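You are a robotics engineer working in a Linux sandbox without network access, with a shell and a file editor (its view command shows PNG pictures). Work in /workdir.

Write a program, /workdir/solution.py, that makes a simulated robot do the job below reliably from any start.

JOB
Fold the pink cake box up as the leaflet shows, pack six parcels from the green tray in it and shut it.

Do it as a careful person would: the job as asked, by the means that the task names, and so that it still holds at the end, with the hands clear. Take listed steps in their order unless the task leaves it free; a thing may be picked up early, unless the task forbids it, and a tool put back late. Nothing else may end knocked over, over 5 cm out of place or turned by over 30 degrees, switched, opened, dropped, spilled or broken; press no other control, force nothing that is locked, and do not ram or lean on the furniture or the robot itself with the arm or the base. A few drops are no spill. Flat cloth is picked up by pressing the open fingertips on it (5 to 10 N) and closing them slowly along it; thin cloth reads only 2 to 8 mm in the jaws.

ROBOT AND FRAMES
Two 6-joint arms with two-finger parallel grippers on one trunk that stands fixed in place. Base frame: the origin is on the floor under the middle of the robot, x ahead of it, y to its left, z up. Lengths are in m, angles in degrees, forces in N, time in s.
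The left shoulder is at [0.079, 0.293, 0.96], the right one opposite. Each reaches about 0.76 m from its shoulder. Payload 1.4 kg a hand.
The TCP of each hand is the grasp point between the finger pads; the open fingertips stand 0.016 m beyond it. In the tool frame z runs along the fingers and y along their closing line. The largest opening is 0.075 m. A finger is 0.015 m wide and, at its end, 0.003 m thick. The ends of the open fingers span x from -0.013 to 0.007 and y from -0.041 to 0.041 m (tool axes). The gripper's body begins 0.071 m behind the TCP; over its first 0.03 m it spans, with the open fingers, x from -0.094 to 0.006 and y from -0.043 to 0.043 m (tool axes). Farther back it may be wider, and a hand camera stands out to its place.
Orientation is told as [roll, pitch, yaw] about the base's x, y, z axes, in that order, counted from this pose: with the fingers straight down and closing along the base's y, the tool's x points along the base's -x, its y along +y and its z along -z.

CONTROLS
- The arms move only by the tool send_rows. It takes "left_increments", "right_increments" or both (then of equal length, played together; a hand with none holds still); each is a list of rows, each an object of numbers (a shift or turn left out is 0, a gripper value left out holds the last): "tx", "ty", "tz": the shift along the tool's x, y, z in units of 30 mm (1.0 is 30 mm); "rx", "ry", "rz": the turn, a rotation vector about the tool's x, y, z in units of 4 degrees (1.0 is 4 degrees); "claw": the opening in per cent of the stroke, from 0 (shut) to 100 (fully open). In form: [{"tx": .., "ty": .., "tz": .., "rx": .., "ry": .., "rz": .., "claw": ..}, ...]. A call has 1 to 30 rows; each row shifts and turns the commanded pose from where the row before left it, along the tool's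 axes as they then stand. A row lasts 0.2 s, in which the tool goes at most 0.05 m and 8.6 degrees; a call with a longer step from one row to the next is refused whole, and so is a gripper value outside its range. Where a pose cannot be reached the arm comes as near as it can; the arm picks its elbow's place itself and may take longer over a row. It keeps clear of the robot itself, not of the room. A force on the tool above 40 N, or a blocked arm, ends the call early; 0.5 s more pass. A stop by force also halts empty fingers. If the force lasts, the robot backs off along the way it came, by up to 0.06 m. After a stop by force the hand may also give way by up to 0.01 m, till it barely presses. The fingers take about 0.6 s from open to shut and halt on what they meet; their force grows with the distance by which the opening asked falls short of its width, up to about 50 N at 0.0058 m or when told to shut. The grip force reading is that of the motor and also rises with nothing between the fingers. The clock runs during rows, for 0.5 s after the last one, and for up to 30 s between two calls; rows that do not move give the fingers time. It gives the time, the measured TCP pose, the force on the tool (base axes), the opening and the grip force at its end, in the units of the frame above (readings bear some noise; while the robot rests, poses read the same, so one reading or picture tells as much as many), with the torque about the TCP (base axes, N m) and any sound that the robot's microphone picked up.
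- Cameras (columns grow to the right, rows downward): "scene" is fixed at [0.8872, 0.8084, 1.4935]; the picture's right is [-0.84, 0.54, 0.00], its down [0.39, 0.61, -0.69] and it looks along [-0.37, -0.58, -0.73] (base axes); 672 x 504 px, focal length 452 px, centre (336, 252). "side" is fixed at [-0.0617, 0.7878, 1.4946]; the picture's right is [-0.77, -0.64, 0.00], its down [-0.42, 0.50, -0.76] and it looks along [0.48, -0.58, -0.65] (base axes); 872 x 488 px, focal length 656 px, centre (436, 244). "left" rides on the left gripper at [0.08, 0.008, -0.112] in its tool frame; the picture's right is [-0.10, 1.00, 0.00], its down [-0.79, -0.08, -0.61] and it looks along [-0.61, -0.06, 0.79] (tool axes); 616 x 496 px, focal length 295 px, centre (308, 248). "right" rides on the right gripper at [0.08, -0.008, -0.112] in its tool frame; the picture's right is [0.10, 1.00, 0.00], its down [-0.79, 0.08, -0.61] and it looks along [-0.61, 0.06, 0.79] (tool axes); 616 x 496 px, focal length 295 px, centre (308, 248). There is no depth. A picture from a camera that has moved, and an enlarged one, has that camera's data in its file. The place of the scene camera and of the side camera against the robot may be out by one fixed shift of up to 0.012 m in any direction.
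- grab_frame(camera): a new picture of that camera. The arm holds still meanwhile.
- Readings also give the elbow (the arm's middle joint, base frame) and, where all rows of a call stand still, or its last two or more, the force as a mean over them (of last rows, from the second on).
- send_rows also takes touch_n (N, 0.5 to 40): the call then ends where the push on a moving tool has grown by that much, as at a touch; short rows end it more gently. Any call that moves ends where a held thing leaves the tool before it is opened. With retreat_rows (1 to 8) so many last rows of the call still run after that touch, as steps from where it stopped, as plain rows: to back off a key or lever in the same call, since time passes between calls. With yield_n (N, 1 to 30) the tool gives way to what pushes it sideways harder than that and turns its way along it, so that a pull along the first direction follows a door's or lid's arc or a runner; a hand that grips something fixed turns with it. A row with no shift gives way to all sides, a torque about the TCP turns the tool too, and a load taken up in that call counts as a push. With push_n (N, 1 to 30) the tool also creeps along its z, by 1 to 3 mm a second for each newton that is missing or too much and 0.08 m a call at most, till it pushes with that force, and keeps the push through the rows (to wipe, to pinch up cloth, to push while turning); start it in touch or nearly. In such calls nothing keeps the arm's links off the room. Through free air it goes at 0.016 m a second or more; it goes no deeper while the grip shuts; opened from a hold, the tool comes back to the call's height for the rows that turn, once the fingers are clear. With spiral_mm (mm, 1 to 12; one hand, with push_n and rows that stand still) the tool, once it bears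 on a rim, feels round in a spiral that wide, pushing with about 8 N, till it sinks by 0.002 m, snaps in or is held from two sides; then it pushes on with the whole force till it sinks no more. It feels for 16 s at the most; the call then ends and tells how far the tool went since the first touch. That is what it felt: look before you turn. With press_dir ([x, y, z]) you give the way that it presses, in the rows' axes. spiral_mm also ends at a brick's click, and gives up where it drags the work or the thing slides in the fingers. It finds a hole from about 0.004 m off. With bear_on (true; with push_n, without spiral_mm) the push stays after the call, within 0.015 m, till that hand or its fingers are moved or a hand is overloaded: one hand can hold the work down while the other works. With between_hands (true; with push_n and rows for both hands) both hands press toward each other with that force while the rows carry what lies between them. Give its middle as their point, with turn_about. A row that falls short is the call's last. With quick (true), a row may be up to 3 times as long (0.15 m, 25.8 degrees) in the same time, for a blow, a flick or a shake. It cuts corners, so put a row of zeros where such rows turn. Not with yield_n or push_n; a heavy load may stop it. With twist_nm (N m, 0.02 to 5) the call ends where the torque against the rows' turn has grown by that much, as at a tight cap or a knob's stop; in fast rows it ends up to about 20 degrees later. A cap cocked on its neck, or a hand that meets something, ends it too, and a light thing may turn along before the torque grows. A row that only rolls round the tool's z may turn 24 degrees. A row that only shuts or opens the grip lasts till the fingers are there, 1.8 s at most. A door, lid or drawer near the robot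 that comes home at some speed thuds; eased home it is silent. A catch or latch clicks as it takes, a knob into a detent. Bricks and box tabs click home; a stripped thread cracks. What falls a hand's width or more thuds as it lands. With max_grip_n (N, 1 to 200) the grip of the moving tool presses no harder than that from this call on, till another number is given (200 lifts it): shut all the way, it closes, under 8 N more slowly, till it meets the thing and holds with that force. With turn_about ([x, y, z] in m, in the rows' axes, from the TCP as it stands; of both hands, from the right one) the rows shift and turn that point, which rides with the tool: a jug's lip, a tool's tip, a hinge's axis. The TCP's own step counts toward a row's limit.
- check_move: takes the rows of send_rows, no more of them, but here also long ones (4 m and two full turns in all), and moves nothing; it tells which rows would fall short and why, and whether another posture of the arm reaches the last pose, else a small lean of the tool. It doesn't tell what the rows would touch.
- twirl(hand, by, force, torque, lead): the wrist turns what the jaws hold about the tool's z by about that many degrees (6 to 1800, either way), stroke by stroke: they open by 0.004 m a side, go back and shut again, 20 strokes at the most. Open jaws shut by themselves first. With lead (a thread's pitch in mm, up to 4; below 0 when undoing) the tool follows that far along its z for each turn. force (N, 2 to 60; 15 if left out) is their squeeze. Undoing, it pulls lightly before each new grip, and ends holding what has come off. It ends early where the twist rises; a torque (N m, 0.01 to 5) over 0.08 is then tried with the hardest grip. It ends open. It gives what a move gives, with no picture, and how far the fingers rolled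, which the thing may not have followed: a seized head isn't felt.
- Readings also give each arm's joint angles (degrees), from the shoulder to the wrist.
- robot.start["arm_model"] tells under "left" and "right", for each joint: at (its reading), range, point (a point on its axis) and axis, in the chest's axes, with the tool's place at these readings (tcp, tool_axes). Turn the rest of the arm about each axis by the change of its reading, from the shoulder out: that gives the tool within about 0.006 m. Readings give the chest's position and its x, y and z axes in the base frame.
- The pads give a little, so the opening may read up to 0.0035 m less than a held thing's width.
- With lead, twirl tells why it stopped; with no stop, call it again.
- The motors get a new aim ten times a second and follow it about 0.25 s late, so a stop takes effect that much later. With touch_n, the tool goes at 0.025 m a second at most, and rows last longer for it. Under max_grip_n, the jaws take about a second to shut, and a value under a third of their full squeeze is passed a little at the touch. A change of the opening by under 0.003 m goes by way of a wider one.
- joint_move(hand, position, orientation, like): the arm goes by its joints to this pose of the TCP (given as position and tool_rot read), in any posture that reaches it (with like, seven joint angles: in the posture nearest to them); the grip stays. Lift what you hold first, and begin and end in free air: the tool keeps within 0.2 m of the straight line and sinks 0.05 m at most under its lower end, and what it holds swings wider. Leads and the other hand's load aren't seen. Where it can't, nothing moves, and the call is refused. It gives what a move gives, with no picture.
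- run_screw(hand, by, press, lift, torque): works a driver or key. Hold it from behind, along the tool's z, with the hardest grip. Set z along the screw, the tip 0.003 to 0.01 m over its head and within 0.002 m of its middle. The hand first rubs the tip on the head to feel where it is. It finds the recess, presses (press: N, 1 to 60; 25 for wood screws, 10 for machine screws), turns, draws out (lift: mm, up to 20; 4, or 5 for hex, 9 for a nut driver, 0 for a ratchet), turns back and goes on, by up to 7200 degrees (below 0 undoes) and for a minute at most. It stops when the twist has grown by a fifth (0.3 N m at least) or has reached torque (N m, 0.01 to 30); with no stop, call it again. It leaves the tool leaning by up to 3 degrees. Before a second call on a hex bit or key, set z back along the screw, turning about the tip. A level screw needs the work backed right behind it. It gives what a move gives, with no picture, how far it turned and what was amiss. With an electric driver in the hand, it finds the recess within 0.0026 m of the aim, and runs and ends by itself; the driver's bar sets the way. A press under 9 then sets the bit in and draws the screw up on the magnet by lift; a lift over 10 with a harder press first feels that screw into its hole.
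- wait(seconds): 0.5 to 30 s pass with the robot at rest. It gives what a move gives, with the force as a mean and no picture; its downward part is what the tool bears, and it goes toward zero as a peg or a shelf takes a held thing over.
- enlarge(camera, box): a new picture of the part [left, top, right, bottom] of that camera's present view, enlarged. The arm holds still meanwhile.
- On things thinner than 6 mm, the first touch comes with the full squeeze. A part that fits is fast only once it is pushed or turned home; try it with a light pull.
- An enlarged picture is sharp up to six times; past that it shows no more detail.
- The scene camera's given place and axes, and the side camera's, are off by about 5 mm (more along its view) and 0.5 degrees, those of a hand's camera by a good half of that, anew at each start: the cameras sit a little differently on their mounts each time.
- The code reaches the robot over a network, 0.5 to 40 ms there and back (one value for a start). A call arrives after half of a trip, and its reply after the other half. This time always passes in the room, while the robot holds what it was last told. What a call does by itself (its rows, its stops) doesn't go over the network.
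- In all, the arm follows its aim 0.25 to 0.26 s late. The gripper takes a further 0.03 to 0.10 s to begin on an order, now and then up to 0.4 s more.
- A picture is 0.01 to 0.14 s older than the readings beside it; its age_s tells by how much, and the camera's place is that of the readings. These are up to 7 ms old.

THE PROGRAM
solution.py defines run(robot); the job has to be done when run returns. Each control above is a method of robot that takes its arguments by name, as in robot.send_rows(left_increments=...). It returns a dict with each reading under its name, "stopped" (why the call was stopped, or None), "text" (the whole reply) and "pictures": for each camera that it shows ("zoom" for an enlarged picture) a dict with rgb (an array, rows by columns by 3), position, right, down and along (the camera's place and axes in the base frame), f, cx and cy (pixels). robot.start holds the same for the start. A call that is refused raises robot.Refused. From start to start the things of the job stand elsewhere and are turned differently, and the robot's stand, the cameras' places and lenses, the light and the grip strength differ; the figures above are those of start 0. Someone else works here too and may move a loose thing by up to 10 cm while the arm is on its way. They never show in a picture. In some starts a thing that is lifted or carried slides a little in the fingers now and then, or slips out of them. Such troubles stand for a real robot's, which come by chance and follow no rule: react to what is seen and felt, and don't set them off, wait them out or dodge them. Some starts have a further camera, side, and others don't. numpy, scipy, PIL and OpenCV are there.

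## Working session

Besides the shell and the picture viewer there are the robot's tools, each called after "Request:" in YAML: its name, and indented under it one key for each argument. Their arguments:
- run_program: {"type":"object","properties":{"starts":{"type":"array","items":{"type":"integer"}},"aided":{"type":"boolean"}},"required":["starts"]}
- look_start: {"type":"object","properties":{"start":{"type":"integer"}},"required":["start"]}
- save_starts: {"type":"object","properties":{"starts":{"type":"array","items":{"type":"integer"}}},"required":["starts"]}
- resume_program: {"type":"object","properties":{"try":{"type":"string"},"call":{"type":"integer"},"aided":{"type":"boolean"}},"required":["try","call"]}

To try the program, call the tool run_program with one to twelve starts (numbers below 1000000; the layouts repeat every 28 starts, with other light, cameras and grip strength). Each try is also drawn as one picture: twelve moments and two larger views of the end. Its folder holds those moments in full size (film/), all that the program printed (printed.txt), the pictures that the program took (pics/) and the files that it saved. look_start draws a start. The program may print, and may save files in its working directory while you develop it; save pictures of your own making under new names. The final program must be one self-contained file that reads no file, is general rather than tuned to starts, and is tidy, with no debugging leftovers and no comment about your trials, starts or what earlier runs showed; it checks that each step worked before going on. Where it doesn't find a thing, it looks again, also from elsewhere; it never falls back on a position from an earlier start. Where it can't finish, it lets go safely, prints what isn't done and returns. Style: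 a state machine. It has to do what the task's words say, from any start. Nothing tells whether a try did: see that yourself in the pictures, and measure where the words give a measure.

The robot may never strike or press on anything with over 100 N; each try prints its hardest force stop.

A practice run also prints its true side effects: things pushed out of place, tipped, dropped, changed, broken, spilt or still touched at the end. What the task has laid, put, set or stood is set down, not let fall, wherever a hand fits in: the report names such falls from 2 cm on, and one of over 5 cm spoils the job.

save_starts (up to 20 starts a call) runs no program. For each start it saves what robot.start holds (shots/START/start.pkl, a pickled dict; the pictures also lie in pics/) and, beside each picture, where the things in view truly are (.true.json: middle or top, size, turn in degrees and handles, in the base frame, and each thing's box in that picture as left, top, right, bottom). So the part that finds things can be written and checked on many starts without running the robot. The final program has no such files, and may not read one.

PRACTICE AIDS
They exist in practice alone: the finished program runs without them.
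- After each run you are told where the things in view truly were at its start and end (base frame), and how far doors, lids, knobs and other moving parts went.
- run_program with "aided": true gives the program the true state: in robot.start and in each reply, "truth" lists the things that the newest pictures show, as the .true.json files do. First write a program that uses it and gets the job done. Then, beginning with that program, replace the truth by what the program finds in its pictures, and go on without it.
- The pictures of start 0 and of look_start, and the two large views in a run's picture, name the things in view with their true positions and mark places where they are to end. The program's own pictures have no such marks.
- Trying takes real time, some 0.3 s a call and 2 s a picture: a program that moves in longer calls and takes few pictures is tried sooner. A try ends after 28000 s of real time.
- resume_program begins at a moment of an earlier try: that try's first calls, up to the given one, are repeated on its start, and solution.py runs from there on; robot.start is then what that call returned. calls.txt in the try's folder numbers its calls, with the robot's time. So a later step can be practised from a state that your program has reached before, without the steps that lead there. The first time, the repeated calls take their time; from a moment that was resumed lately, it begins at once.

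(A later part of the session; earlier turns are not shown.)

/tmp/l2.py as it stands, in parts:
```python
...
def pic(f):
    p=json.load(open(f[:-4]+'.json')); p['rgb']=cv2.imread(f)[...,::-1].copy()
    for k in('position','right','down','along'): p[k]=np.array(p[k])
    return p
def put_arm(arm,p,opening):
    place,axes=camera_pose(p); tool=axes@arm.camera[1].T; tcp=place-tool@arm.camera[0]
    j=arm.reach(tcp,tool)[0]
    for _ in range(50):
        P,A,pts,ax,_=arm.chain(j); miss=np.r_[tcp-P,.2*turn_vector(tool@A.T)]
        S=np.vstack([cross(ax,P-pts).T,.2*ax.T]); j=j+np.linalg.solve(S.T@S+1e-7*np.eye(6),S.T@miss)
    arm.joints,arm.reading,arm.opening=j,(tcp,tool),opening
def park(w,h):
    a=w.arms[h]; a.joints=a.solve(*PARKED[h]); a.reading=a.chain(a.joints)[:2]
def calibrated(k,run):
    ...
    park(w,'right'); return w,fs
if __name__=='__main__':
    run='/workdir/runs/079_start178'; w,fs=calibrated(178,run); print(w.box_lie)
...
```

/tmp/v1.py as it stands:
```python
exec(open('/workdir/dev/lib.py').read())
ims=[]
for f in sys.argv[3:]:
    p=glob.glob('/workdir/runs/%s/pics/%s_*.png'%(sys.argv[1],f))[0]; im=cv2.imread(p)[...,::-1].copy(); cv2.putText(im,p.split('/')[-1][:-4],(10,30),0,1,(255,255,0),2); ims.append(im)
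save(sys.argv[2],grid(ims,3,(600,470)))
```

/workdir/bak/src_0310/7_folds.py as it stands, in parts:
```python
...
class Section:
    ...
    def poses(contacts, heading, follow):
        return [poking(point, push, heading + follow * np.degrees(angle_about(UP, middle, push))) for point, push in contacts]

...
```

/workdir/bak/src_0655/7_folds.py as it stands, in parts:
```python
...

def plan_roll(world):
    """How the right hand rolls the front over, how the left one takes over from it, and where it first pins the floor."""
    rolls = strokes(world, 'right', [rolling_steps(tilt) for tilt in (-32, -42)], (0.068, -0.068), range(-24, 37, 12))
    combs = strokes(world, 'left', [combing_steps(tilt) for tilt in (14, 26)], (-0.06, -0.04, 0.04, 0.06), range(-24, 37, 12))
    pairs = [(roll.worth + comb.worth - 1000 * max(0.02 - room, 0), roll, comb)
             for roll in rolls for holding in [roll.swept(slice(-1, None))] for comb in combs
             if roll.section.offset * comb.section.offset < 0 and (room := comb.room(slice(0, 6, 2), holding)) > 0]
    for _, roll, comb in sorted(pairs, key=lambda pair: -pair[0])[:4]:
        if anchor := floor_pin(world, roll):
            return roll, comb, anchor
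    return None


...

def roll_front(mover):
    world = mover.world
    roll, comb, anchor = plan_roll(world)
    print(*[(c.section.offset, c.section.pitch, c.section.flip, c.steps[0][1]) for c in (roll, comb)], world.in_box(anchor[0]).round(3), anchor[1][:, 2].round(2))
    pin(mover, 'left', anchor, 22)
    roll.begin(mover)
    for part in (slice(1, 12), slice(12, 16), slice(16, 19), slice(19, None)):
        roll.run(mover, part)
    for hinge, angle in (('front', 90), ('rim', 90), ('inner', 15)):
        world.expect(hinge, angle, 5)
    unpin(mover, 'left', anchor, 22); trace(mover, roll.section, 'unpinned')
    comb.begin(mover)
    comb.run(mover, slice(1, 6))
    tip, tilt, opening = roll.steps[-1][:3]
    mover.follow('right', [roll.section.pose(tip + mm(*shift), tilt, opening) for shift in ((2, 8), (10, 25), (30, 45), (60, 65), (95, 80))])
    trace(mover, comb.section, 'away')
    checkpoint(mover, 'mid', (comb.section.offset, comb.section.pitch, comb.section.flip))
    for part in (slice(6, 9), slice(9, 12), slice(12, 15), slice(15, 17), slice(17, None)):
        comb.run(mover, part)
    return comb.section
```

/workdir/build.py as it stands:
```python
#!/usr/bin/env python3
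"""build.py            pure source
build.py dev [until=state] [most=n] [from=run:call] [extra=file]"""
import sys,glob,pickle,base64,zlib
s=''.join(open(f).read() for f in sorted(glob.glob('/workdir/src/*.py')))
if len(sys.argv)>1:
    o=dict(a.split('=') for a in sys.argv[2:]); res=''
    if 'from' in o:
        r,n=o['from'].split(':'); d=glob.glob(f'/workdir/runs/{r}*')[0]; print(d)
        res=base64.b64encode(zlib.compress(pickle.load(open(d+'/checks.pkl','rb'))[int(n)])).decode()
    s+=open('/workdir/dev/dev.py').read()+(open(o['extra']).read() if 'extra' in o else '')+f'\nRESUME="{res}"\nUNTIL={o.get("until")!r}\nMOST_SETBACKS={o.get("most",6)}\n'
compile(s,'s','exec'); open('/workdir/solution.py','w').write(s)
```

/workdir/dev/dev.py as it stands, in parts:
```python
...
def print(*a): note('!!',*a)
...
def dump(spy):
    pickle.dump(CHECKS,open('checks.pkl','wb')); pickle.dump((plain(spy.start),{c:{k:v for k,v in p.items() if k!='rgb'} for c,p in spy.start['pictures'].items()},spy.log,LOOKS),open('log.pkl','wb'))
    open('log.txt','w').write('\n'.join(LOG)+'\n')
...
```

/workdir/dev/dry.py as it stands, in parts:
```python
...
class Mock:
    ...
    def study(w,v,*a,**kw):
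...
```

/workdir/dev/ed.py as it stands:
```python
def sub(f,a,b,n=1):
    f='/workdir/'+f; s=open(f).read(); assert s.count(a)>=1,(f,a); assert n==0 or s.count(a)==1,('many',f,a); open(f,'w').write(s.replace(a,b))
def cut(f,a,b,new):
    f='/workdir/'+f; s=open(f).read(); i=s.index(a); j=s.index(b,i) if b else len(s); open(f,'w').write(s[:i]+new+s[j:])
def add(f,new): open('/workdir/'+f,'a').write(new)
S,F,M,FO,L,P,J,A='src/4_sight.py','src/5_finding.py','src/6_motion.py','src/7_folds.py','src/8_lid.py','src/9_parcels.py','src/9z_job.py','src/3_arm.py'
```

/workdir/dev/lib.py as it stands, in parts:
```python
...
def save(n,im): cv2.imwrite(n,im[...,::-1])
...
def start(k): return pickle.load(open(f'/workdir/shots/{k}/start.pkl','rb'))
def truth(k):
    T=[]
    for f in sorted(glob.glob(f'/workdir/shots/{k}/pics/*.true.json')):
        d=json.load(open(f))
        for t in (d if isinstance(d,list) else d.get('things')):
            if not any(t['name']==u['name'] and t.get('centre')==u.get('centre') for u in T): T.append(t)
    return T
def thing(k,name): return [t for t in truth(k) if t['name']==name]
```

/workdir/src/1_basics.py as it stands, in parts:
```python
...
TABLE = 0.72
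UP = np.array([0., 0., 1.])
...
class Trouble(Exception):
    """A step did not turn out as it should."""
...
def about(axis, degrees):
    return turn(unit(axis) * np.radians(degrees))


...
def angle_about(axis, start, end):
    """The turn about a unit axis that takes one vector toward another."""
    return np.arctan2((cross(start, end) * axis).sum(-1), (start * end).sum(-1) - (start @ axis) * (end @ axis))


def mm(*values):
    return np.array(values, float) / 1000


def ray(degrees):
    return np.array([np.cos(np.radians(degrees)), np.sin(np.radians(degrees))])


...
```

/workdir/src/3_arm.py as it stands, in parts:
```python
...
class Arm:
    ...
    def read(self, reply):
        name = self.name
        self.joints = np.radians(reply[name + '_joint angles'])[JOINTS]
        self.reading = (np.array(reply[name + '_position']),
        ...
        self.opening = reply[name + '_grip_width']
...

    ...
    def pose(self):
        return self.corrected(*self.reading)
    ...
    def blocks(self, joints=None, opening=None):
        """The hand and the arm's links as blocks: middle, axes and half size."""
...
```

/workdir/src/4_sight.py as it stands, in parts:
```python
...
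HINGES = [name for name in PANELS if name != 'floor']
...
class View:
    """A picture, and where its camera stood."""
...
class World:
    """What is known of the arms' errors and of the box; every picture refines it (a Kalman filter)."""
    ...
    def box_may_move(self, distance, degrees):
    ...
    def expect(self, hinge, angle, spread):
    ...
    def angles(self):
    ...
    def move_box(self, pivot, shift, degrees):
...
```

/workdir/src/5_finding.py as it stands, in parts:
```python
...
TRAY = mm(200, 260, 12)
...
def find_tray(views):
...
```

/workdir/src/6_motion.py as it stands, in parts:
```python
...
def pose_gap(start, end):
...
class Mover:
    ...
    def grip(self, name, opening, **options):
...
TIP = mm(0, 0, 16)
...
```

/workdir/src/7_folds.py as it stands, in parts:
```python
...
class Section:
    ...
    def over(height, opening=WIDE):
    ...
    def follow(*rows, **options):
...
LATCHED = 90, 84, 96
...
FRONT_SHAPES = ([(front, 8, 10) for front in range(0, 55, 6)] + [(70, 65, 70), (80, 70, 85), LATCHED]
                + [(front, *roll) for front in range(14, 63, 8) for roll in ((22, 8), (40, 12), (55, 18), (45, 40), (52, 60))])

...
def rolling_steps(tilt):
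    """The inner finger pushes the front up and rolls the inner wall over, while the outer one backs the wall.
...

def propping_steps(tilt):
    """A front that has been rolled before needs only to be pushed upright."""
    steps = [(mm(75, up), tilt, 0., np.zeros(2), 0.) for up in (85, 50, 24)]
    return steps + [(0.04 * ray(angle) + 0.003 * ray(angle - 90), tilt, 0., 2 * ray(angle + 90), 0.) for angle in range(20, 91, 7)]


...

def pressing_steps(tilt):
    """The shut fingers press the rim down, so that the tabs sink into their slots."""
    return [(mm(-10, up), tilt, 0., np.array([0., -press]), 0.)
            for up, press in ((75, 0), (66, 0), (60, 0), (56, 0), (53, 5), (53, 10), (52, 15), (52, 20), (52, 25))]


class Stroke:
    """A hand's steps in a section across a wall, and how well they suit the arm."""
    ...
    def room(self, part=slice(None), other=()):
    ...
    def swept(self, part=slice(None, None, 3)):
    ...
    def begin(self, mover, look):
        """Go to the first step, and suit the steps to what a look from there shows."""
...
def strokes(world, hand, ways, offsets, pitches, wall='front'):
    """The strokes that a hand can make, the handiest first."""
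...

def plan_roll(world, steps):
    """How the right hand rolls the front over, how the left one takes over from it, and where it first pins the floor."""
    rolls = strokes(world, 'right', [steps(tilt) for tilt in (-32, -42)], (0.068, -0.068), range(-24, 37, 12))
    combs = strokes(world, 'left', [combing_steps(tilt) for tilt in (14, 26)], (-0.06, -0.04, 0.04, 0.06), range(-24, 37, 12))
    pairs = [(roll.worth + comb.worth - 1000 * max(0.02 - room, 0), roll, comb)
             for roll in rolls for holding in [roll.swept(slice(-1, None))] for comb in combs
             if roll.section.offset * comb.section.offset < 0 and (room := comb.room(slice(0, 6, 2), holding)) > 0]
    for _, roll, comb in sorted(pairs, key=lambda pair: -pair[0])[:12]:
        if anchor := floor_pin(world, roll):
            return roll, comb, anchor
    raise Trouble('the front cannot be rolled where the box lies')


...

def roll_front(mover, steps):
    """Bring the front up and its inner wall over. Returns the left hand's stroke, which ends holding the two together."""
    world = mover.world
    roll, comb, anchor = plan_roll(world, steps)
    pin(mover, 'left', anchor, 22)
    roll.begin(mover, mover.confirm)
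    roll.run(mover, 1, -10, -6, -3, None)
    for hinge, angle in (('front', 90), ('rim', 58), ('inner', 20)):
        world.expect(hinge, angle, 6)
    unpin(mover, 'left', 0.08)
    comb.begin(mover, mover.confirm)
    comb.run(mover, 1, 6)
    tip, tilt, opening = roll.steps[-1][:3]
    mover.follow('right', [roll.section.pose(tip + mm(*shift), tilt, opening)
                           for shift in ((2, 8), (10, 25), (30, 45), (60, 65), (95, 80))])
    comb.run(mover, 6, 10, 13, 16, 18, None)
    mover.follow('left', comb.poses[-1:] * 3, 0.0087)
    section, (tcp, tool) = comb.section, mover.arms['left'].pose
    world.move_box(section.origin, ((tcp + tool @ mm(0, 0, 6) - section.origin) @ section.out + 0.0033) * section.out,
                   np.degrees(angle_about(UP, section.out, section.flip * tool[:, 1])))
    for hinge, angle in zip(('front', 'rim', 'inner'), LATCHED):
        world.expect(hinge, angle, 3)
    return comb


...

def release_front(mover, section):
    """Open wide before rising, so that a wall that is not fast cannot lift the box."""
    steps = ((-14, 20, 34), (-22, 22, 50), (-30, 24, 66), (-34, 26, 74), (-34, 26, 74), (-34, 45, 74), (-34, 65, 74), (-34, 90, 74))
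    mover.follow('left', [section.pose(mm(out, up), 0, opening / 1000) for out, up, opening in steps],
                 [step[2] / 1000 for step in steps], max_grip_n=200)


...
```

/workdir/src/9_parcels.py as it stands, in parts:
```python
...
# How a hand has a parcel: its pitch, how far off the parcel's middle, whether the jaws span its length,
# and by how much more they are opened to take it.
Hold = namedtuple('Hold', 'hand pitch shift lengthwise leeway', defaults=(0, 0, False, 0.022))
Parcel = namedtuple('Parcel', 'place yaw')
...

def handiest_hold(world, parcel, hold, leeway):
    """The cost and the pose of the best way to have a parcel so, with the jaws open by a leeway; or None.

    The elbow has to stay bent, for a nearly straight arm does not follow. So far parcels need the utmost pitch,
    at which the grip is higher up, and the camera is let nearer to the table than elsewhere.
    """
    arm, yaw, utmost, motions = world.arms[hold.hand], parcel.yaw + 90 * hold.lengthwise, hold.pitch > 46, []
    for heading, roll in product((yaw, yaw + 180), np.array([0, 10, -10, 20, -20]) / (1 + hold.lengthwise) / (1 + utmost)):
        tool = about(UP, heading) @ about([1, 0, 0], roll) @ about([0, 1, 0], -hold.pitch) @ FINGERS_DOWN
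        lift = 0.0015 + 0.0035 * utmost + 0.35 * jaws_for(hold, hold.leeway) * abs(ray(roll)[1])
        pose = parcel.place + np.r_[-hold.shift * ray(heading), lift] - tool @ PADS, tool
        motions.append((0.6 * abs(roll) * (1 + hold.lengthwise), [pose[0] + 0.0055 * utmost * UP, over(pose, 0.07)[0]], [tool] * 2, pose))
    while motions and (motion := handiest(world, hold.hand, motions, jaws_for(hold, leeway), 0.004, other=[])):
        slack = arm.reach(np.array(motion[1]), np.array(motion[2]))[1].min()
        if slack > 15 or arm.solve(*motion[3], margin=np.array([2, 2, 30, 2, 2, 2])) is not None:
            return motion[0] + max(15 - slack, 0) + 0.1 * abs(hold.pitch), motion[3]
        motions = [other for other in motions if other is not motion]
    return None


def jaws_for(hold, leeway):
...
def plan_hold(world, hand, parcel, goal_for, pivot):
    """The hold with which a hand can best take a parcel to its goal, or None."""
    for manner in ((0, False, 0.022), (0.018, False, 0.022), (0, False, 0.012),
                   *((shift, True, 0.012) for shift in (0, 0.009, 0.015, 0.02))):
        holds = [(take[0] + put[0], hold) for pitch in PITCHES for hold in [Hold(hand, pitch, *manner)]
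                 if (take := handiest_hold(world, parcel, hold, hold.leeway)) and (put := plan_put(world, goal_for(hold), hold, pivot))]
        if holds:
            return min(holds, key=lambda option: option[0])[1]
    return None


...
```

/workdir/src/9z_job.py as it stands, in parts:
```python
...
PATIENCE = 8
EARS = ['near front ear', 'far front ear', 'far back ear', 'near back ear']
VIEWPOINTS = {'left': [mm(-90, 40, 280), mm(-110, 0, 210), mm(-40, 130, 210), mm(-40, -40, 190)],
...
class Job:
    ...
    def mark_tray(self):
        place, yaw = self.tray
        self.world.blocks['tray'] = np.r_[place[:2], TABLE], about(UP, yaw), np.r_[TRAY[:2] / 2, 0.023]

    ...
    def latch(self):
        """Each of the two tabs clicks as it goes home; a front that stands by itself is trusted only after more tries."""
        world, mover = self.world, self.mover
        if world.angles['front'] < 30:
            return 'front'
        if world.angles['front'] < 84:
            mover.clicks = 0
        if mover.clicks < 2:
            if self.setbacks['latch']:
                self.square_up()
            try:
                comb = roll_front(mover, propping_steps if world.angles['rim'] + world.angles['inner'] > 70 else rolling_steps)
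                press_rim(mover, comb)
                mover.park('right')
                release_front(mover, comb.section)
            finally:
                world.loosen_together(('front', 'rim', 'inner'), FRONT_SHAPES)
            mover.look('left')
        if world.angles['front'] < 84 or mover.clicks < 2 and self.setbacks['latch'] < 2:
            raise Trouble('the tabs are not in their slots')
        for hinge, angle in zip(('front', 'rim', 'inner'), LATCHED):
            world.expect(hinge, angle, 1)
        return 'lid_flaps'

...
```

```bash
cd /workdir; python3 /tmp/v1.py 079_start173 /tmp/a.png 341 347 348 367 377 400; python3 -c "
from PIL import Image
i=Image.open('/tmp/a.png'); i.resize((i.width*3//4,i.height*3//4)).save('/tmp/a.png')"
cat > /tmp/p1.py <<'E'
exec(open('/tmp/l2.py').read().split("if __name__")[0])
run='/workdir/runs/083_start220'; w,fs=calibrated(220,run); print(w.box_lie)
w.table_edge=.33
for h in HINGES: w.expect(h,0,2)
for h in ('near','far','near front ear','far front ear','near back ear','far back ear'): w.expect(h,90,2)
for h,a in (('front',90),('rim',58),('inner',20)): w.expect(h,a,6)
p=pic(run+'/pics/320_left.png'); put_arm(w.arms['left'],p,.056); print('left',w.arms['left'].pose[0], np.degrees(w.arms['left'].joints))
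p2=pic(run+'/pics/309_right.png'); put_arm(w.arms['right'],p2,0); print('right',w.arms['right'].pose[0], np.degrees(w.arms['right'].joints))
w.box_lie=np.array([.425,.23,-11]); w.box_may_move(.02,5)
park(w,'right')
print(w.study(View(w,'left',p),.06), w.box_lie, {k:round(a) for k,a in w.angles.items()})
import pickle; pickle.dump(w.box_lie,open('/tmp/lie.pk','wb'))
for h,a in (('front',42),('rim',8),('inner',14)): w.expect(h,a,6)
roll,comb,anchor=plan_roll(w,rolling_steps)
d=lambda s:(s.section.offset,s.section.pitch,s.section.flip,s.steps[0][1],round(s.slack,1))
print('roll',d(roll),roll.poses[0][0],'comb',d(comb),comb.poses[0][0])
for h,a in zip(('front','rim','inner'),LATCHED): w.expect(h,a,3)
L=w.arms['left']; L.joints=comb.joints[-1]; L.opening=.0087; print(np.degrees(L.joints).round())
print('roll j',np.degrees(roll.joints[-1]).round())
ps=strokes(w,'right',[pressing_steps(t) for t in(-45,-55)],-np.sign(comb.section.offset)*np.array([.068,.05]),range(-24,37,12))
for s in sorted(ps,key=lambda s:-(1000*min(s.room(other=L.blocks()),.015)+s.worth))[:10]:
    print(d(s),round(s.room(other=L.blocks()),4),round(s.worth,1),np.degrees(s.joints[0]).round(),s.poses[0][0].round(3))
print(np.degrees(w.arms['right'].limits).round())
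E
python3 /tmp/p1.py; grep -n -A22 "def blocks" src/3_arm.py
```

```text
[ 0.45  0.18 -6.07]
left [0.32 0.16 0.83] [ 13.58  23.77 115.36  37.85  66.54   3.99]
right [0.42 0.01 0.82] [26.09 50.23 81.78 26.25 49.3  35.51]
True [ 0.39  0.21 -9.69] {'front': 91, 'rim': 57, 'inner': 20, 'back': -1, 'lid': 0, 'tuck': 0, 'far': 90, 'far front ear': 90, 'far back ear': 91, 'far wing': 0, 'near': 87, 'near front ear': 90, 'near back ear': 90, 'near wing': 0}
roll (-0.068, -12, -1, -42, np.float64(30.3)) [0.42 0.01 0.82] comb (0.06, 0, -1, 26, np.float64(23.4)) [0.32 0.15 0.83]
[ 29.  35. 115.  29.  92.  18.]
roll j [35. 72. 52. 29. 53. 46.]
(np.float64(-0.068), -12, -1, -55, np.float64(41.3)) -0.0134 16.4 [33. 63. 69. 10. 43. 50.] [0.44 0.11 0.81]
(np.float64(-0.068), -24, -1, -55, np.float64(9.7)) -0.0002 2.5 [32. 81. 33. 44. 34. 37.] [0.45 0.11 0.81]
(np.float64(-0.05), -24, -1, -55, np.float64(24.6)) -0.0112 12.8 [34. 74. 47. 34. 35. 39.] [0.43 0.12 0.81]
(np.float64(-0.068), 0, -1, -55, np.float64(52.2)) -0.0231 20.0 [35. 55. 85. -9. 54. 58.] [0.44 0.11 0.81]
(np.float64(-0.068), -12, -1, -45, np.float64(34.4)) -0.0203 16.4 [35. 66. 56. 29. 50. 47.] [0.44 0.12 0.81]
(np.float64(-0.05), -12, -1, -55, np.float64(42.1)) -0.0242 16.4 [35. 60. 75.  6. 44. 51.] [0.42 0.12 0.81]
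(np.float64(-0.068), 0, -1, -45, np.float64(53.7)) -0.0291 20.0 [37. 56. 76. 10. 61. 54.] [0.44 0.12 0.81]
(np.float64(-0.05), 0, -1, -55, np.float64(53.3)) -0.0325 20.0 [ 36.  53.  90. -12.  55.  59.] [0.43 0.12 0.81]
(np.float64(-0.068), 12, -1, -55, np.float64(55.2)) -0.0311 16.4 [ 37.  50.  97. -23.  67.  63.] [0.45 0.11 0.81]
(np.float64(-0.05), -12, -1, -45, np.float64(42.1)) -0.0314 16.4 [36. 62. 64. 24. 51. 48.] [0.42 0.12 0.81]
[[-148.  173.]
 [ -88.  118.]
 [   2.  175.]
 [ -88.   88.]
 [   2.  178.]
 [-118.  118.]]
186:    def blocks(self, joints=None, opening=None):
187-        """The hand and the arm's links as blocks: middle, axes and half size."""
188-        tcp, tool, points = self.true_chain(self.joints if joints is None else joints)[:3]
189-        half = 500 * (self.opening if opening is None else opening)
190-        corners = [((-28, -half - 7, -8), (6, half + 7, 16)), ((-55, -half - 14, -33), (6, half + 14, -8)),
191-                   ((-96, -half - 24, -66), (7, half + 24, -33)), ((-96, -62, -100), (7, 62, -64)),
192-                   ((-90, -42, -260), (0, 42, -100)), ((0, -22, -134), (100, 22, -96))]
193-        blocks = [(tcp + tool @ (mm(*low) + mm(*high)) / 2, tool, (mm(*high) - mm(*low)) / 2) for low, high in corners]
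194-        for start, end, radius in zip(points[1:5], points[2:6], (LINK + 0.012, LINK, LINK, LINK)):
195-            axes = np.linalg.qr(np.column_stack([end - start, UP, [1, 2, 3]]))[0]
196-            blocks.append(((start + end) / 2, axes, np.array([np.linalg.norm(end - start) / 2, 0, 0]) + radius))
197-        return blocks
198-
199-    def spine(self, joints):
200-        """Roughly, points along the middle of the links from the elbow on, for many postures at once."""
201-        turns = joints - self.home + (self.errors[:36].reshape(6, 6)[:, :3] * self.axes).sum(1)
202-        points = np.repeat(self.points[None], len(joints), 0)
203-        for i in range(4, -1, -1):
204-            points[:, i + 1:] = self.points[i] + spun(points[:, i + 1:] - self.points[i], self.axes[i], turns[:, i, None])
205-        return np.hstack([np.linspace(points[:, i], points[:, i + 1], count, axis=1) for i, count in ((2, 8), (3, 3), (4, 3))])
206-
207-    def hand_parts(self, opening=None):
208-        opening = self.opening if opening is None else opening
```

View /tmp/a.png

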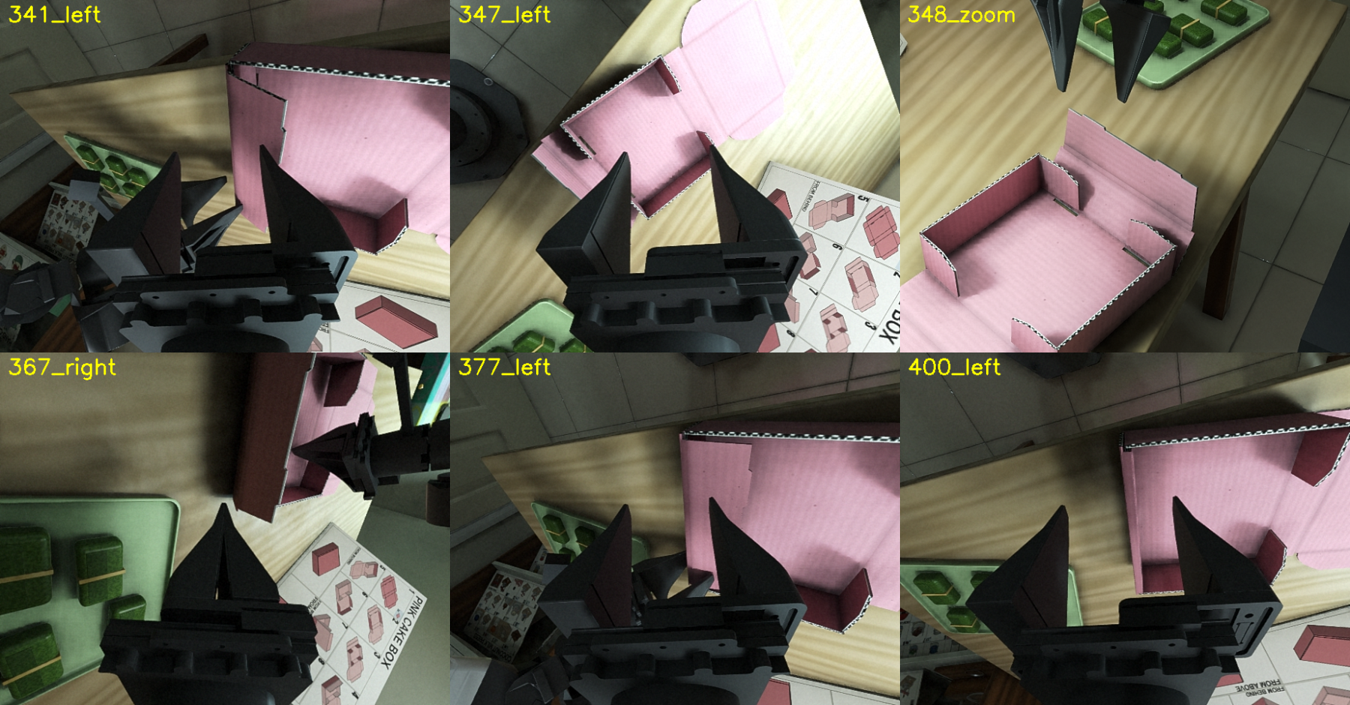

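```bash
cd /workdir; cat >> /tmp/p1.py <<'E'
print('-----')
def parts(s,L): return [round(s.room(other=[b])*1e3) for b in L.blocks()]
for lie in ([.39,.21,-9.7],[.4,.22,-8],[.425,.23,-11],[.41,.235,-4],[.385,.205,-3]):
  w.box_lie=np.array(lie); 
  for h,a in (('front',42),('rim',8),('inner',14)): w.expect(h,a,6)
  roll,comb,anchor=plan_roll(w,rolling_steps)
  for h,a in zip(('front','rim','inner'),LATCHED): w.expect(h,a,3)
  L.joints=comb.joints[-1]; print(lie,'comb',d(comb))
  ps=strokes(w,'right',[pressing_steps(t) for t in(-45,-55,-63)],-np.sign(comb.section.offset)*np.array([.068,.05]),range(-24,37,6))
  for s in sorted(ps,key=lambda s:-(1000*min(s.room(other=L.blocks()),.015)+s.worth))[:5]:
    print('   ',[float(x) for x in d(s)],round(s.room(other=L.blocks()),4),round(s.room(),4),round(s.worth,1),parts(s,L))
  park(w,'left')
E
sed -i "s/^park(w,'right')$/park(w,'right')/" /tmp/p1.py; python3 /tmp/p1.py | sed -n '/-----/,$p'
```

```text
-----
[0.39, 0.21, -9.7] comb (0.06, 0, -1, 26, np.float64(22.4))
    [-0.068, -24.0, -1.0, -63.0, 26.1] 0.0075 0.0075 12.8 [7, 7, 7, 7, 7, 7, 7, 7, 7, 7]
    [-0.068, -18.0, -1.0, -63.0, 30.7] 0.0014 0.0096 14.6 [10, 10, 10, 10, 10, 10, 10, 10, 1, 10]
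    [-0.068, -12.0, -1.0, -63.0, 35.9] -0.0052 0.0119 16.4 [12, 12, 12, 12, 12, 12, 12, 12, -5, 5]
    [-0.05, -24.0, -1.0, -63.0, 26.9] -0.0031 0.0122 12.8 [12, 12, -1, 5, 12, 12, 12, 12, -3, 6]
    [-0.068, -18.0, -1.0, -55.0, 34.8] -0.0061 0.0107 14.6 [11, 11, 11, 11, 11, 11, 11, 11, -6, 1]
[0.4, 0.22, -8] comb (0.06, 12, -1, 26, np.float64(18.3))
    [-0.068, -6.0, -1.0, -63.0, 40.4] 0.0115 0.0141 18.2 [14, 14, 14, 12, 14, 14, 14, 14, 14, 14]
    [-0.068, -12.0, -1.0, -63.0, 34.9] 0.0119 0.0119 16.4 [12, 12, 12, 12, 12, 12, 12, 12, 12, 12]
    [-0.05, 0.0, -1.0, -63.0, 47.2] 0.0061 0.0246 20.0 [25, 25, 7, 6, 22, 25, 25, 25, 12, 9]
    [-0.068, 0.0, -1.0, -63.0, 46.1] 0.0061 0.0134 20.0 [13, 13, 13, 6, 13, 13, 13, 13, 12, 9]
    [-0.068, -18.0, -1.0, -63.0, 29.4] 0.0096 0.0096 14.6 [10, 10, 10, 10, 10, 10, 10, 10, 10, 10]
[0.425, 0.23, -11] comb (0.06, 12, -1, 26, np.float64(29.6))
    [-0.068, -6.0, -1.0, -63.0, 42.6] 0.0112 0.0141 18.2 [14, 14, 14, 11, 14, 14, 14, 14, 14, 14]
    [-0.068, -12.0, -1.0, -63.0, 36.8] 0.0119 0.0119 16.4 [12, 12, 12, 12, 12, 12, 12, 12, 12, 12]
    [-0.05, 0.0, -1.0, -63.0, 49.5] 0.0057 0.0246 20.0 [25, 25, 7, 6, 22, 25, 25, 25, 10, 12]
    [-0.068, 0.0, -1.0, -63.0, 48.4] 0.0057 0.0134 20.0 [13, 13, 13, 6, 13, 13, 13, 13, 13, 12]
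    [-0.068, -18.0, -1.0, -63.0, 23.0] 0.0096 0.0096 14.6 [10, 10, 10, 10, 10, 10, 10, 10, 10, 10]
[0.41, 0.235, -4] comb (0.06, 12, -1, 26, np.float64(25.3))
    [-0.068, -6.0, -1.0, -63.0, 36.8] 0.0117 0.0141 18.2 [14, 14, 14, 12, 14, 14, 14, 14, 14, 14]
    [-0.068, -12.0, -1.0, -63.0, 20.0] 0.0119 0.0119 16.4 [12, 12, 12, 12, 12, 12, 12, 12, 12, 12]
    [-0.05, 0.0, -1.0, -63.0, 44.1] 0.0062 0.0246 20.0 [25, 25, 7, 6, 22, 25, 25, 25, 12, 9]
    [-0.068, 0.0, -1.0, -63.0, 43.2] 0.0062 0.0134 20.0 [13, 13, 13, 6, 13, 13, 13, 13, 12, 9]
    [-0.05, -6.0, -1.0, -63.0, 38.7] 0.0055 0.0249 18.2 [25, 25, 5, 10, 24, 25, 25, 25, 16, 14]
[0.385, 0.205, -3] comb (0.06, 12, -1, 26, np.float64(13.4))
    [-0.068, -6.0, -1.0, -63.0, 36.2] 0.012 0.0141 18.2 [14, 14, 14, 12, 14, 14, 14, 14, 14, 13]
    [-0.068, -12.0, -1.0, -63.0, 31.4] 0.0119 0.0119 16.4 [12, 12, 12, 12, 12, 12, 12, 12, 12, 12]
    [-0.05, 0.0, -1.0, -63.0, 42.3] 0.0063 0.0246 20.0 [25, 25, 7, 7, 22, 25, 25, 25, 9, 6]
    [-0.068, 0.0, -1.0, -63.0, 41.4] 0.0062 0.0134 20.0 [13, 13, 13, 7, 13, 13, 13, 13, 9, 6]
    [-0.068, -18.0, -1.0, -63.0, 20.4] 0.0096 0.0096 14.6 [10, 10, 10, 10, 10, 10, 10, 10, 10, 10]
```

```bash
cd /workdir; grep -n "self.blocks" src/4_sight.py; cat > /tmp/e1.py <<'E'
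exec(open('/workdir/dev/ed.py').read())
# ---- tray rim
sub(J,"self.world.blocks['tray'] = np.r_","self.world.tray = self.world.blocks['tray'] = np.r_")
sub(P,"""# and by how much more they are opened to take it.
Hold = namedtuple('Hold', 'hand pitch shift lengthwise leeway', defaults=(0, 0, False, 0.022))""",
"""# by how much more they are opened to take it, and how far above its middle they grip.
Hold = namedtuple('Hold', 'hand pitch shift lengthwise leeway height', defaults=(0, 0, False, 0.022, 0))""")
sub(P,"def handiest_hold(world",'''def catches_rim(world, pose, opening):
    """Whether jaws that shut from this opening would take the tray's rim along."""
    place, axes, half = world.tray
    tips = pose[0] + np.array([TIP + [0, side * (opening / 2 + 0.003), 0] for side in (-1, 1)]) @ pose[1].T
    inside = (half - np.abs((tips - place) @ axes))[:, :2].min(1)
    return tips[:, 2].min() < TABLE + TRAY[2] and inside.max() > -0.005 and inside.min() < 0


def handiest_hold(world''')
sub(P,"lift = 0.0015 + 0.0035 * utmost + ","lift = 0.0015 + max(hold.height, 0.0035 * utmost) + ")
sub(P,"""        motions.append((0.6 * abs(roll) * (1 + hold.lengthwise), [pose[0] + 0.0055 * utmost * UP, over(pose, 0.07)[0]], [tool] * 2, pose))
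""","""        if not catches_rim(world, pose, jaws_for(hold, leeway)):
            tcps = [pose[0] + 0.0055 * utmost * UP, over(pose, 0.07)[0]]
            motions.append((0.6 * abs(roll) * (1 + hold.lengthwise), tcps, [tool] * 2, pose))
""")
sub(P,"""for shift in (0, 0.009, 0.015, 0.02))):""","""for shift in (0, 0.009, 0.015, 0.02)), (0, False, 0.022, 0.009)):""")
# ---- latch
cut(FO,"def propping_steps","def pressing_steps",'''def shutting_steps(room):
    """The jaws shut the inner wall against the front wall, which is left this room (in mm) at first."""
    return [(mm(out, up), 0, (min(backing, room) - out) / 1000, np.array([0., -press]), 0.) for out, up, backing, press in (
        (-35, 31, 20, 4), (-35, 29, 10, 4), (-34, 26, 3, 4), (-32, 22, 2, 3), (-27, 18, 2, 2), (-22, 16, 2, 0),
        (-17, 16, 1.5, 0), (-12, 16.5, 0.5, 0), (-8, 17, -1, 0), (-8, 17, -3.5, 0), (-8, 17, -3.5, 0))]


def combing_steps(tilt):
    """Astride the upright front wall, the inner finger takes the inner wall down."""
    steps = [(mm(-35, up), tilt, 0.056, np.array([-press / 4, -press]), 0.)
             for up, press in ((85, 0), (62, 0), (48, 0), (40, 2), (35, 4), (35, 4))]
    steps += [(mm(-37, 34), part * tilt, 0.062, np.array([0., -4]), 0.) for part in (0.73, 0.46, 0.23, 0)]
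    return steps + shutting_steps(20)


def recombing_steps(lean):
    """The same for a front that has sprung back to a lean, its inner wall about level; the outer finger rights it."""
    rim = 50 * ray(lean)[0]
    marks = [(rim, up, -18, 50, 0) for up in (92, 74, 60)]
    marks += [(part * rim, 40 + 10 * part, -18, 38, 2) for part in (1, 0.75, 0.5, 0.25, 0)] + [(0, 36, -12, 38, 3), (0, 33, -6, 38, 3)]
    return [(mm(out - 34, up), tilt, span / 1000 / ray(tilt)[0], np.array([0., -press]), 0.)
            for out, up, tilt, span, press in marks] + shutting_steps(4)


''')
sub(FO,"def plan_roll(world, steps):","def plan_roll(world):")
sub(FO,"[steps(tilt) for tilt in (-32, -42)]","[rolling_steps(tilt) for tilt in (-32, -42)]")
sub(FO,"def roll_front(mover, steps):","def roll_front(mover):")
sub(FO,"plan_roll(world, steps)","plan_roll(world)")
cut(FO,"    comb.run(mover, 6, 10, 13, 16, 18, None)","def release_front",'''    return shut_front(mover, comb)


def recomb_front(mover):
    """The same for a front whose inner wall is over already; the left hand does it alone."""
    world = mover.world
    steps = recombing_steps(np.clip(world.angles['front'], 45, 85))
    combs = strokes(world, 'left', [steps], (-0.06, -0.04, 0.04, 0.06), range(-24, 37, 12))[:8]
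    if not combs:
        raise Trouble('the front cannot be reached where the box lies')
    comb = max(combs, key=lambda comb: comb.worth + 1000 * max([-0.03] + [room for room, _ in plan_presses(world, comb)]))
    mover.park('right')
    comb.begin(mover, mover.confirm)
    comb.run(mover, 1, 4, 6)
    return shut_front(mover, comb)


def shut_front(mover, comb):
    """Shut the jaws on the front's two walls; the box then lies as the hand stands."""
    world = mover.world
    comb.run(mover, 6, 10, 13, 16, 18, None)
    mover.follow('left', comb.poses[-1:] * 3, 0.0087)
    section, (tcp, tool) = comb.section, mover.arms['left'].pose
    world.move_box(section.origin, ((tcp + tool @ mm(0, 0, 6) - section.origin) @ section.out + 0.0033) * section.out,
                   np.degrees(angle_about(UP, section.out, section.flip * tool[:, 1])))
    for hinge, angle in zip(('front', 'rim', 'inner'), LATCHED):
        world.expect(hinge, angle, 3)
    return comb


def plan_presses(world, comb):
    """The right hand's best stroke on the rim and a flatter one, each with its room from the left arm; a cramped one comes last."""
    offsets, holding, found = -np.sign(comb.section.offset) * np.array([0.068, 0.05]), comb.swept(slice(-1, None)), []
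    for tilts in ((-45, -55), (-63,)):
        presses = strokes(world, 'right', [pressing_steps(tilt) for tilt in tilts], offsets, range(-24, 37, 12))
        presses = [(min(press.room(other=holding), 0.015), press) for press in presses]
        found += sorted(presses, key=lambda option: -1000 * option[0] - option[1].worth)[:1]
    return sorted(found, key=lambda option: -min(option[0], -0.006))


def press_rim(mover, comb):
    """Press on the rim, and work the jaws that hold the walls together, till the tabs are home."""
    for _, press in plan_presses(mover.world, comb):
        if mover.clicks >= 2:
            return
        try:
            press.begin(mover, None)
        except Trouble:
            continue
        press.run(mover, 1, 4, 5, 6, 7)
        for step, opening in ((7, 0.0087), (7, 0.0035), (7, 0.0092), (8, 0.005), (8, 0.0097), (5, 0.0035), (7, 0.0105)):
            if mover.clicks < 2:
                press.run(mover, step, step + 1)
                mover.follow('left', comb.poses[-1:] * 5, opening)
        mover.follow('right', press.poses[3::-1])


''')
sub(FO,"for front in range(14, 63, 8) for roll","for front in range(14, 71, 8) for roll")
sub(J,"comb = roll_front(mover, propping_steps if world.angles['rim'] + world.angles['inner'] > 70 else rolling_steps)",
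      "comb = recomb_front(mover) if world.angles['rim'] + world.angles['inner'] > 70 else roll_front(mover)")
E
python3 /tmp/e1.py
```

```text
153:        self.blocks, self.loose, self.table_edge = {}, {}, 0.
226:        for place, axes, half in self.blocks.values():
```

```bash
cd /workdir; cat > /tmp/e2.py <<'E'
exec(open('/workdir/dev/ed.py').read())
sub(S,"self.blocks, self.loose, self.table_edge = {}, {}, 0.","self.blocks, self.loose, self.table_edge, self.tray = {}, {}, 0., None")
sub(FO,"def plan_presses(world, comb):","def plan_presses(world, comb, left_arm):")
sub(FO,"offsets, holding, found = -np.sign(comb.section.offset) * np.array([0.068, 0.05]), comb.swept(slice(-1, None)), []","offsets, found = -np.sign(comb.section.offset) * np.array([0.068, 0.05]), []")
sub(FO,"press.room(other=holding), 0.015), press)","press.room(other=left_arm), 0.015), press)")
sub(FO,"plan_presses(mover.world, comb):","plan_presses(mover.world, comb, mover.arms['left'].blocks()):")
cut(FO,"    world = mover.world\n    steps = recombing_steps","    mover.park('right')\n    comb.begin",'''    world = mover.world
    steps = recombing_steps(np.clip(world.angles['front'], 45, 85))
    combs = [(comb.worth + 1000 * room, comb) for comb in strokes(world, 'left', [steps], (-0.06, 0.06), range(-24, 37, 12))[:6]
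             for room, _ in plan_presses(world, comb, comb.swept(slice(-1, None)))]
    if not combs:
        raise Trouble('the front cannot be reached where the box lies')
    _, comb = max(combs, key=lambda option: option[0])
''')
E
python3 /tmp/e2.py; ./build.py; nproc
cat > /tmp/p2.py <<'E'
import os; os.environ['OMP_NUM_THREADS']=os.environ['OPENBLAS_NUM_THREADS']='1'
exec(open('/workdir/dev/lib.py').read())
w=World(start(24)); w.table_edge=.31
d=lambda s:[round(float(x),3) for x in (s.section.offset,s.section.pitch,s.section.flip,s.steps[0][1],s.slack)]
for h in ('near','far','near front ear','far front ear','near back ear','far back ear'): w.expect(h,90,2)
class Mv:
    world=w; arms=w.arms; confirm=None
    def park(s,h): pass
Stroke.begin=lambda *a:0; Stroke.run=lambda *a:0
shut_front=lambda m,c:c
for lie in ([.39,.21,-9.7],[.4,.22,-8],[.43,.235,-12],[.41,.25,-14]):
  for lean in (50,70):
    w.box_lie=np.array(lie)
    for h,a in (('front',lean),('rim',52),('inner',60)): w.expect(h,a,6)
    t=time.time(); c=recomb_front(Mv()); print(lie,lean,d(c),len(c.steps),round(c.room(),3),round(max(c.openings),3),[(round(r,3),d(p)) for r,p in plan_presses(w,c,c.swept(slice(-1,None)))],round(time.time()-t), 'step', round(max(pose_gap(a,b)[0] for a,b in zip(c.poses,c.poses[1:])),3), round(max(pose_gap(a,b)[1] for a,b in zip(c.poses,c.poses[1:])),1))
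  for h,a in (('front',42),('rim',8),('inner',14)): w.expect(h,a,6)
  r,c,_=plan_roll(w); print('   normal',d(c),[(round(r,3),d(p)) for r,p in plan_presses(w,c,c.swept(slice(-1,None)))])
E
cat > /tmp/p3.py <<'E'
import os; os.environ['OMP_NUM_THREADS']=os.environ['OPENBLAS_NUM_THREADS']='1'
exec(open('/workdir/dev/lib.py').read())
for k in range(28):
    t=thing(k,'green tray'); t=t[0] if isinstance(t,list) else t
    c=np.array(t.get('centre',t.get('top'))); out=[]
    yaw=t['yaw']; sz=t['size']
    for p in thing(k,'parcel'):
        m=[]
        for ax,half in ((90,.018+.011+.003),(0,.0375+.003)):
            tips=np.array([np.r_[np.array(p['centre'])[:2]+s*half*ray(p['yaw']+ax),0] for s in(-1,1)])
            m.append(round(1e3*(np.array(sz[:2])/2-np.abs((tips-c)@about(UP,yaw))[:,:2]).min()))
        out.append(m)
    print(k,sz,np.min(out,0),end=' | ')
E
python3 /tmp/p2.py & python3 /tmp/p3.py; wait
```

```text
2
[0.39, 0.21, -9.7] 50 [-0.06, 0.0, -1.0, -18.0, 13.554] 21 0.001 0.053 [(np.float64(0.004), [0.068, 0.0, 1.0, -55.0, 12.121]), (np.float64(0.012), [0.068, 0.0, 1.0, -63.0, 9.192])] 4 step 0.018 6.0
[0.39, 0.21, -9.7] 70 [-0.06, 0.0, -1.0, -18.0, 15.936] 21 0.001 0.053 [(np.float64(0.004), [0.068, 0.0, 1.0, -55.0, 12.121]), (np.float64(0.012), [0.068, 0.0, 1.0, -63.0, 9.192])] 4 step 0.018 6.0
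   normal [0.06, 0.0, -1.0, 26.0, 22.373] [(np.float64(-0.004), [-0.068, -24.0, -1.0, -55.0, 14.731]), (np.float64(0.003), [-0.068, -24.0, -1.0, -63.0, 25.669])]
[0.4, 0.22, -8] 50 [-0.06, 0.0, -1.0, -18.0, 11.715] 21 0.001 0.053 [(np.float64(0.012), [0.068, 12.0, 1.0, -45.0, 10.027]), (np.float64(0.012), [0.068, 0.0, 1.0, -63.0, 15.937])] 5 step 0.018 6.0
[0.4, 0.22, -8] 70 [-0.06, 0.0, -1.0, -18.0, 14.267] 21 0.001 0.053 [(np.float64(0.012), [0.068, 12.0, 1.0, -45.0, 10.027]), (np.float64(0.012), [0.068, 0.0, 1.0, -63.0, 15.937])] 5 step 0.018 6.0
   normal [0.06, 12.0, -1.0, 26.0, 18.264] [(np.float64(0.005), [-0.068, -12.0, -1.0, -55.0, 37.712]), (np.float64(0.012), [-0.068, -12.0, -1.0, -63.0, 34.299])]
[0.43, 0.235, -12] 50 [0.06, 12.0, -1.0, -18.0, 25.258] 21 0.019 0.053 [(np.float64(0.007), [-0.068, -12.0, -1.0, -55.0, 30.383]), (np.float64(0.012), [-0.068, -12.0, -1.0, -63.0, 37.062])] 6 step 0.018 6.0
[0.43, 0.235, -12] 70 [0.06, 12.0, -1.0, -18.0, 26.821] 21 0.019 0.053 [(np.float64(0.007), [-0.068, -12.0, -1.0, -55.0, 30.383]), (np.float64(0.012), [-0.068, -12.0, -1.0, -63.0, 37.062])] 6 step 0.018 6.0
   normal [0.06, 12.0, -1.0, 26.0, 31.69] [(np.float64(0.007), [-0.068, -12.0, -1.0, -55.0, 30.383]), (np.float64(0.012), [-0.068, -12.0, -1.0, -63.0, 37.062])]
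[0.41, 0.25, -14] 50 [-0.06, 0.0, -1.0, -18.0, 20.438] 21 0.001 0.053 [(np.float64(0.002), [0.068, 0.0, 1.0, -45.0, 18.817]), (np.float64(0.011), [0.068, 0.0, 1.0, -63.0, 12.825])] 5 step 0.018 6.0
[0.41, 0.25, -14] 70 [-0.06, 0.0, -1.0, -18.0, 22.08] 21 0.001 0.053 [(np.float64(0.002), [0.068, 0.0, 1.0, -45.0, 18.817]), (np.float64(0.011), [0.068, 0.0, 1.0, -63.0, 12.825])] 5 step 0.018 6.0
   normal [0.06, 12.0, -1.0, 26.0, 29.495] [(np.float64(0.006), [-0.068, -12.0, -1.0, -55.0, 42.465]), (np.float64(0.012), [-0.068, -12.0, -1.0, -63.0, 40.55])]
Traceback (most recent call last):
  File "/tmp/p3.py", line 4, in <module>
    t=thing(k,'green tray'); t=t[0] if isinstance(t,list) else t
                               ~^^^
IndexError: list index out of range
```

```bash
cd /workdir; python3 - <<'E'
exec(open('/workdir/dev/ed.py').read())
sub(FO,"[steps], (-0.06, 0.06), range(-24, 37, 12))[:6]","[steps], (0.06, 0.04), range(-24, 37, 12))[:6]")
E
./build.py; sed -i "s/t=thing(k,'green tray'); t=t\[0\] if isinstance(t,list) else t/t=thing(k,'tray')[0]/" /tmp/p3.py; grep -n -A4 "def thing" dev/lib.py;  python3 /tmp/p2.py | grep -v normal & python3 /tmp/p3.py; wait
```

```text
41:def thing(k,name): return [t for t in truth(k) if t['name']==name]
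[0.39, 0.21, -9.7] 50 [0.06, 0.0, -1.0, -18.0, 16.683] 21 0.019 0.053 [(np.float64(-0.004), [-0.068, -24.0, -1.0, -55.0, 14.731]), (np.float64(0.003), [-0.068, -24.0, -1.0, -63.0, 25.669])] 5 step 0.018 6.0
[0.39, 0.21, -9.7] 70 [0.06, 0.0, -1.0, -18.0, 17.95] 21 0.019 0.053 [(np.float64(-0.004), [-0.068, -24.0, -1.0, -55.0, 14.731]), (np.float64(0.003), [-0.068, -24.0, -1.0, -63.0, 25.669])] 5 step 0.018 6.0
[0.4, 0.22, -8] 50 [0.06, 12.0, -1.0, -18.0, 13.958] 21 0.019 0.053 [(np.float64(0.005), [-0.068, -12.0, -1.0, -55.0, 37.712]), (np.float64(0.012), [-0.068, -12.0, -1.0, -63.0, 34.299])] 5 step 0.018 6.0
[0.4, 0.22, -8] 70 [0.06, 12.0, -1.0, -18.0, 15.005] 21 0.019 0.053 [(np.float64(0.005), [-0.068, -12.0, -1.0, -55.0, 37.712]), (np.float64(0.012), [-0.068, -12.0, -1.0, -63.0, 34.299])] 5 step 0.018 6.0
[0.43, 0.235, -12] 50 [0.06, 12.0, -1.0, -18.0, 25.258] 21 0.019 0.053 [(np.float64(0.007), [-0.068, -12.0, -1.0, -55.0, 30.383]), (np.float64(0.012), [-0.068, -12.0, -1.0, -63.0, 37.062])] 5 step 0.018 6.0
[0.43, 0.235, -12] 70 [0.06, 12.0, -1.0, -18.0, 26.821] 21 0.019 0.053 [(np.float64(0.007), [-0.068, -12.0, -1.0, -55.0, 30.383]), (np.float64(0.012), [-0.068, -12.0, -1.0, -63.0, 37.062])] 5 step 0.018 6.0
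[0.41, 0.25, -14] 50 [0.06, 12.0, -1.0, -18.0, 13.575] 21 0.019 0.053 [(np.float64(0.006), [-0.068, -12.0, -1.0, -55.0, 42.465]), (np.float64(0.012), [-0.068, -12.0, -1.0, -63.0, 40.55])] 6 step 0.018 6.0
[0.41, 0.25, -14] 70 [0.06, 12.0, -1.0, -18.0, 15.394] 21 0.019 0.053 [(np.float64(0.006), [-0.068, -12.0, -1.0, -55.0, 42.465]), (np.float64(0.012), [-0.068, -12.0, -1.0, -63.0, 40.55])] 6 step 0.018 6.0
Traceback (most recent call last):
  File "/tmp/p3.py", line 4, in <module>
    t=thing(k,'tray')[0]
      ~~~~~~~~~~~~~~~^^^
IndexError: list index out of range
```

```bash
cd /workdir; python3 - <<'E'
exec(open('/workdir/dev/lib.py').read())
print([ (t['name'],t) for t in truth(3) if 'box' not in t['name']][:3]); print({t['name'] for t in truth(3)})
import pickle
for k in range(28):
    st=start(k); w=World(st); own=[View(w,c,st['pictures'][c]) for c in('scene','left','right')]
    c,yaw,m=find_tray(own); out=[]
    P=thing(k,'parcel'); c=np.mean([p['centre'] for p in P],0) if len(P)==6 else c
    for p in P:
        m=[]
        for ax,half in ((90,.018+.011+.003),(0,.0375+.003)):
            tips=np.array([np.r_[np.array(p['centre'])[:2]+s*half*ray(p['yaw']+ax),0] for s in(-1,1)])
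            m.append(round(1e3*(TRAY[:2]/2-np.abs((tips-c)@about(UP,yaw))[:,:2]).min()))
        out.append(m)
    print(k,len(P),np.min(out,0),end=' | ')
E
```

```text
[('parcel', {'name': 'parcel', 'centre': [0.353, -0.242, 0.733], 'size': [0.064, 0.036, 0.019], 'yaw': 111.0, 'tilt': 0, 'foot_top_z': [0.724, 0.743], 'box': [18, 151, 78, 196]}), ('parcel', {'name': 'parcel', 'centre': [0.501, -0.192, 0.733], 'size': [0.064, 0.036, 0.019], 'yaw': 112.0, 'tilt': 0, 'foot_top_z': [0.724, 0.743], 'box': [112, 246, 159, 279]}), ('parcel', {'name': 'parcel', 'centre': [0.471, -0.103, 0.733], 'size': [0.064, 0.036, 0.019], 'yaw': 105.0, 'tilt': 0, 'foot_top_z': [0.724, 0.743], 'box': [159, 225, 208, 259]})]
{'green tray', 'pink cake box left front ear', 'pink cake box front wall', 'pink cake box inner wall', 'parcel', 'pink cake box inside', 'pink cake box wall top', 'pink cake box back wall', 'pink cake box left side', 'pink cake box', 'pink cake box left back ear'}
0 6 [19 12] | 1 6 [20 13] | 2 6 [18  9] | 3 6 [19 12] | 4 6 [17  7] | 5 6 [18 10] | 6 6 [19 10] | 7 6 [19 12] | 8 6 [18  9] | 9 6 [18  9] | 10 6 [20 12] | 11 6 [19 11] | 12 6 [18 10] | 13 6 [19 12] | 14 6 [15  4] | 15 6 [19 11] | 16 6 [17  6] | 17 6 [19 11] | 18 6 [19 11] | 19 6 [18  8] | 20 6 [19 12] | 21 6 [20 12] | 22 6 [19 11] | 23 6 [18  9] | 24 6 [18  9] | 25 6 [16  6] | 26 6 [18  9] | 27 6 [17  7] | 
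```

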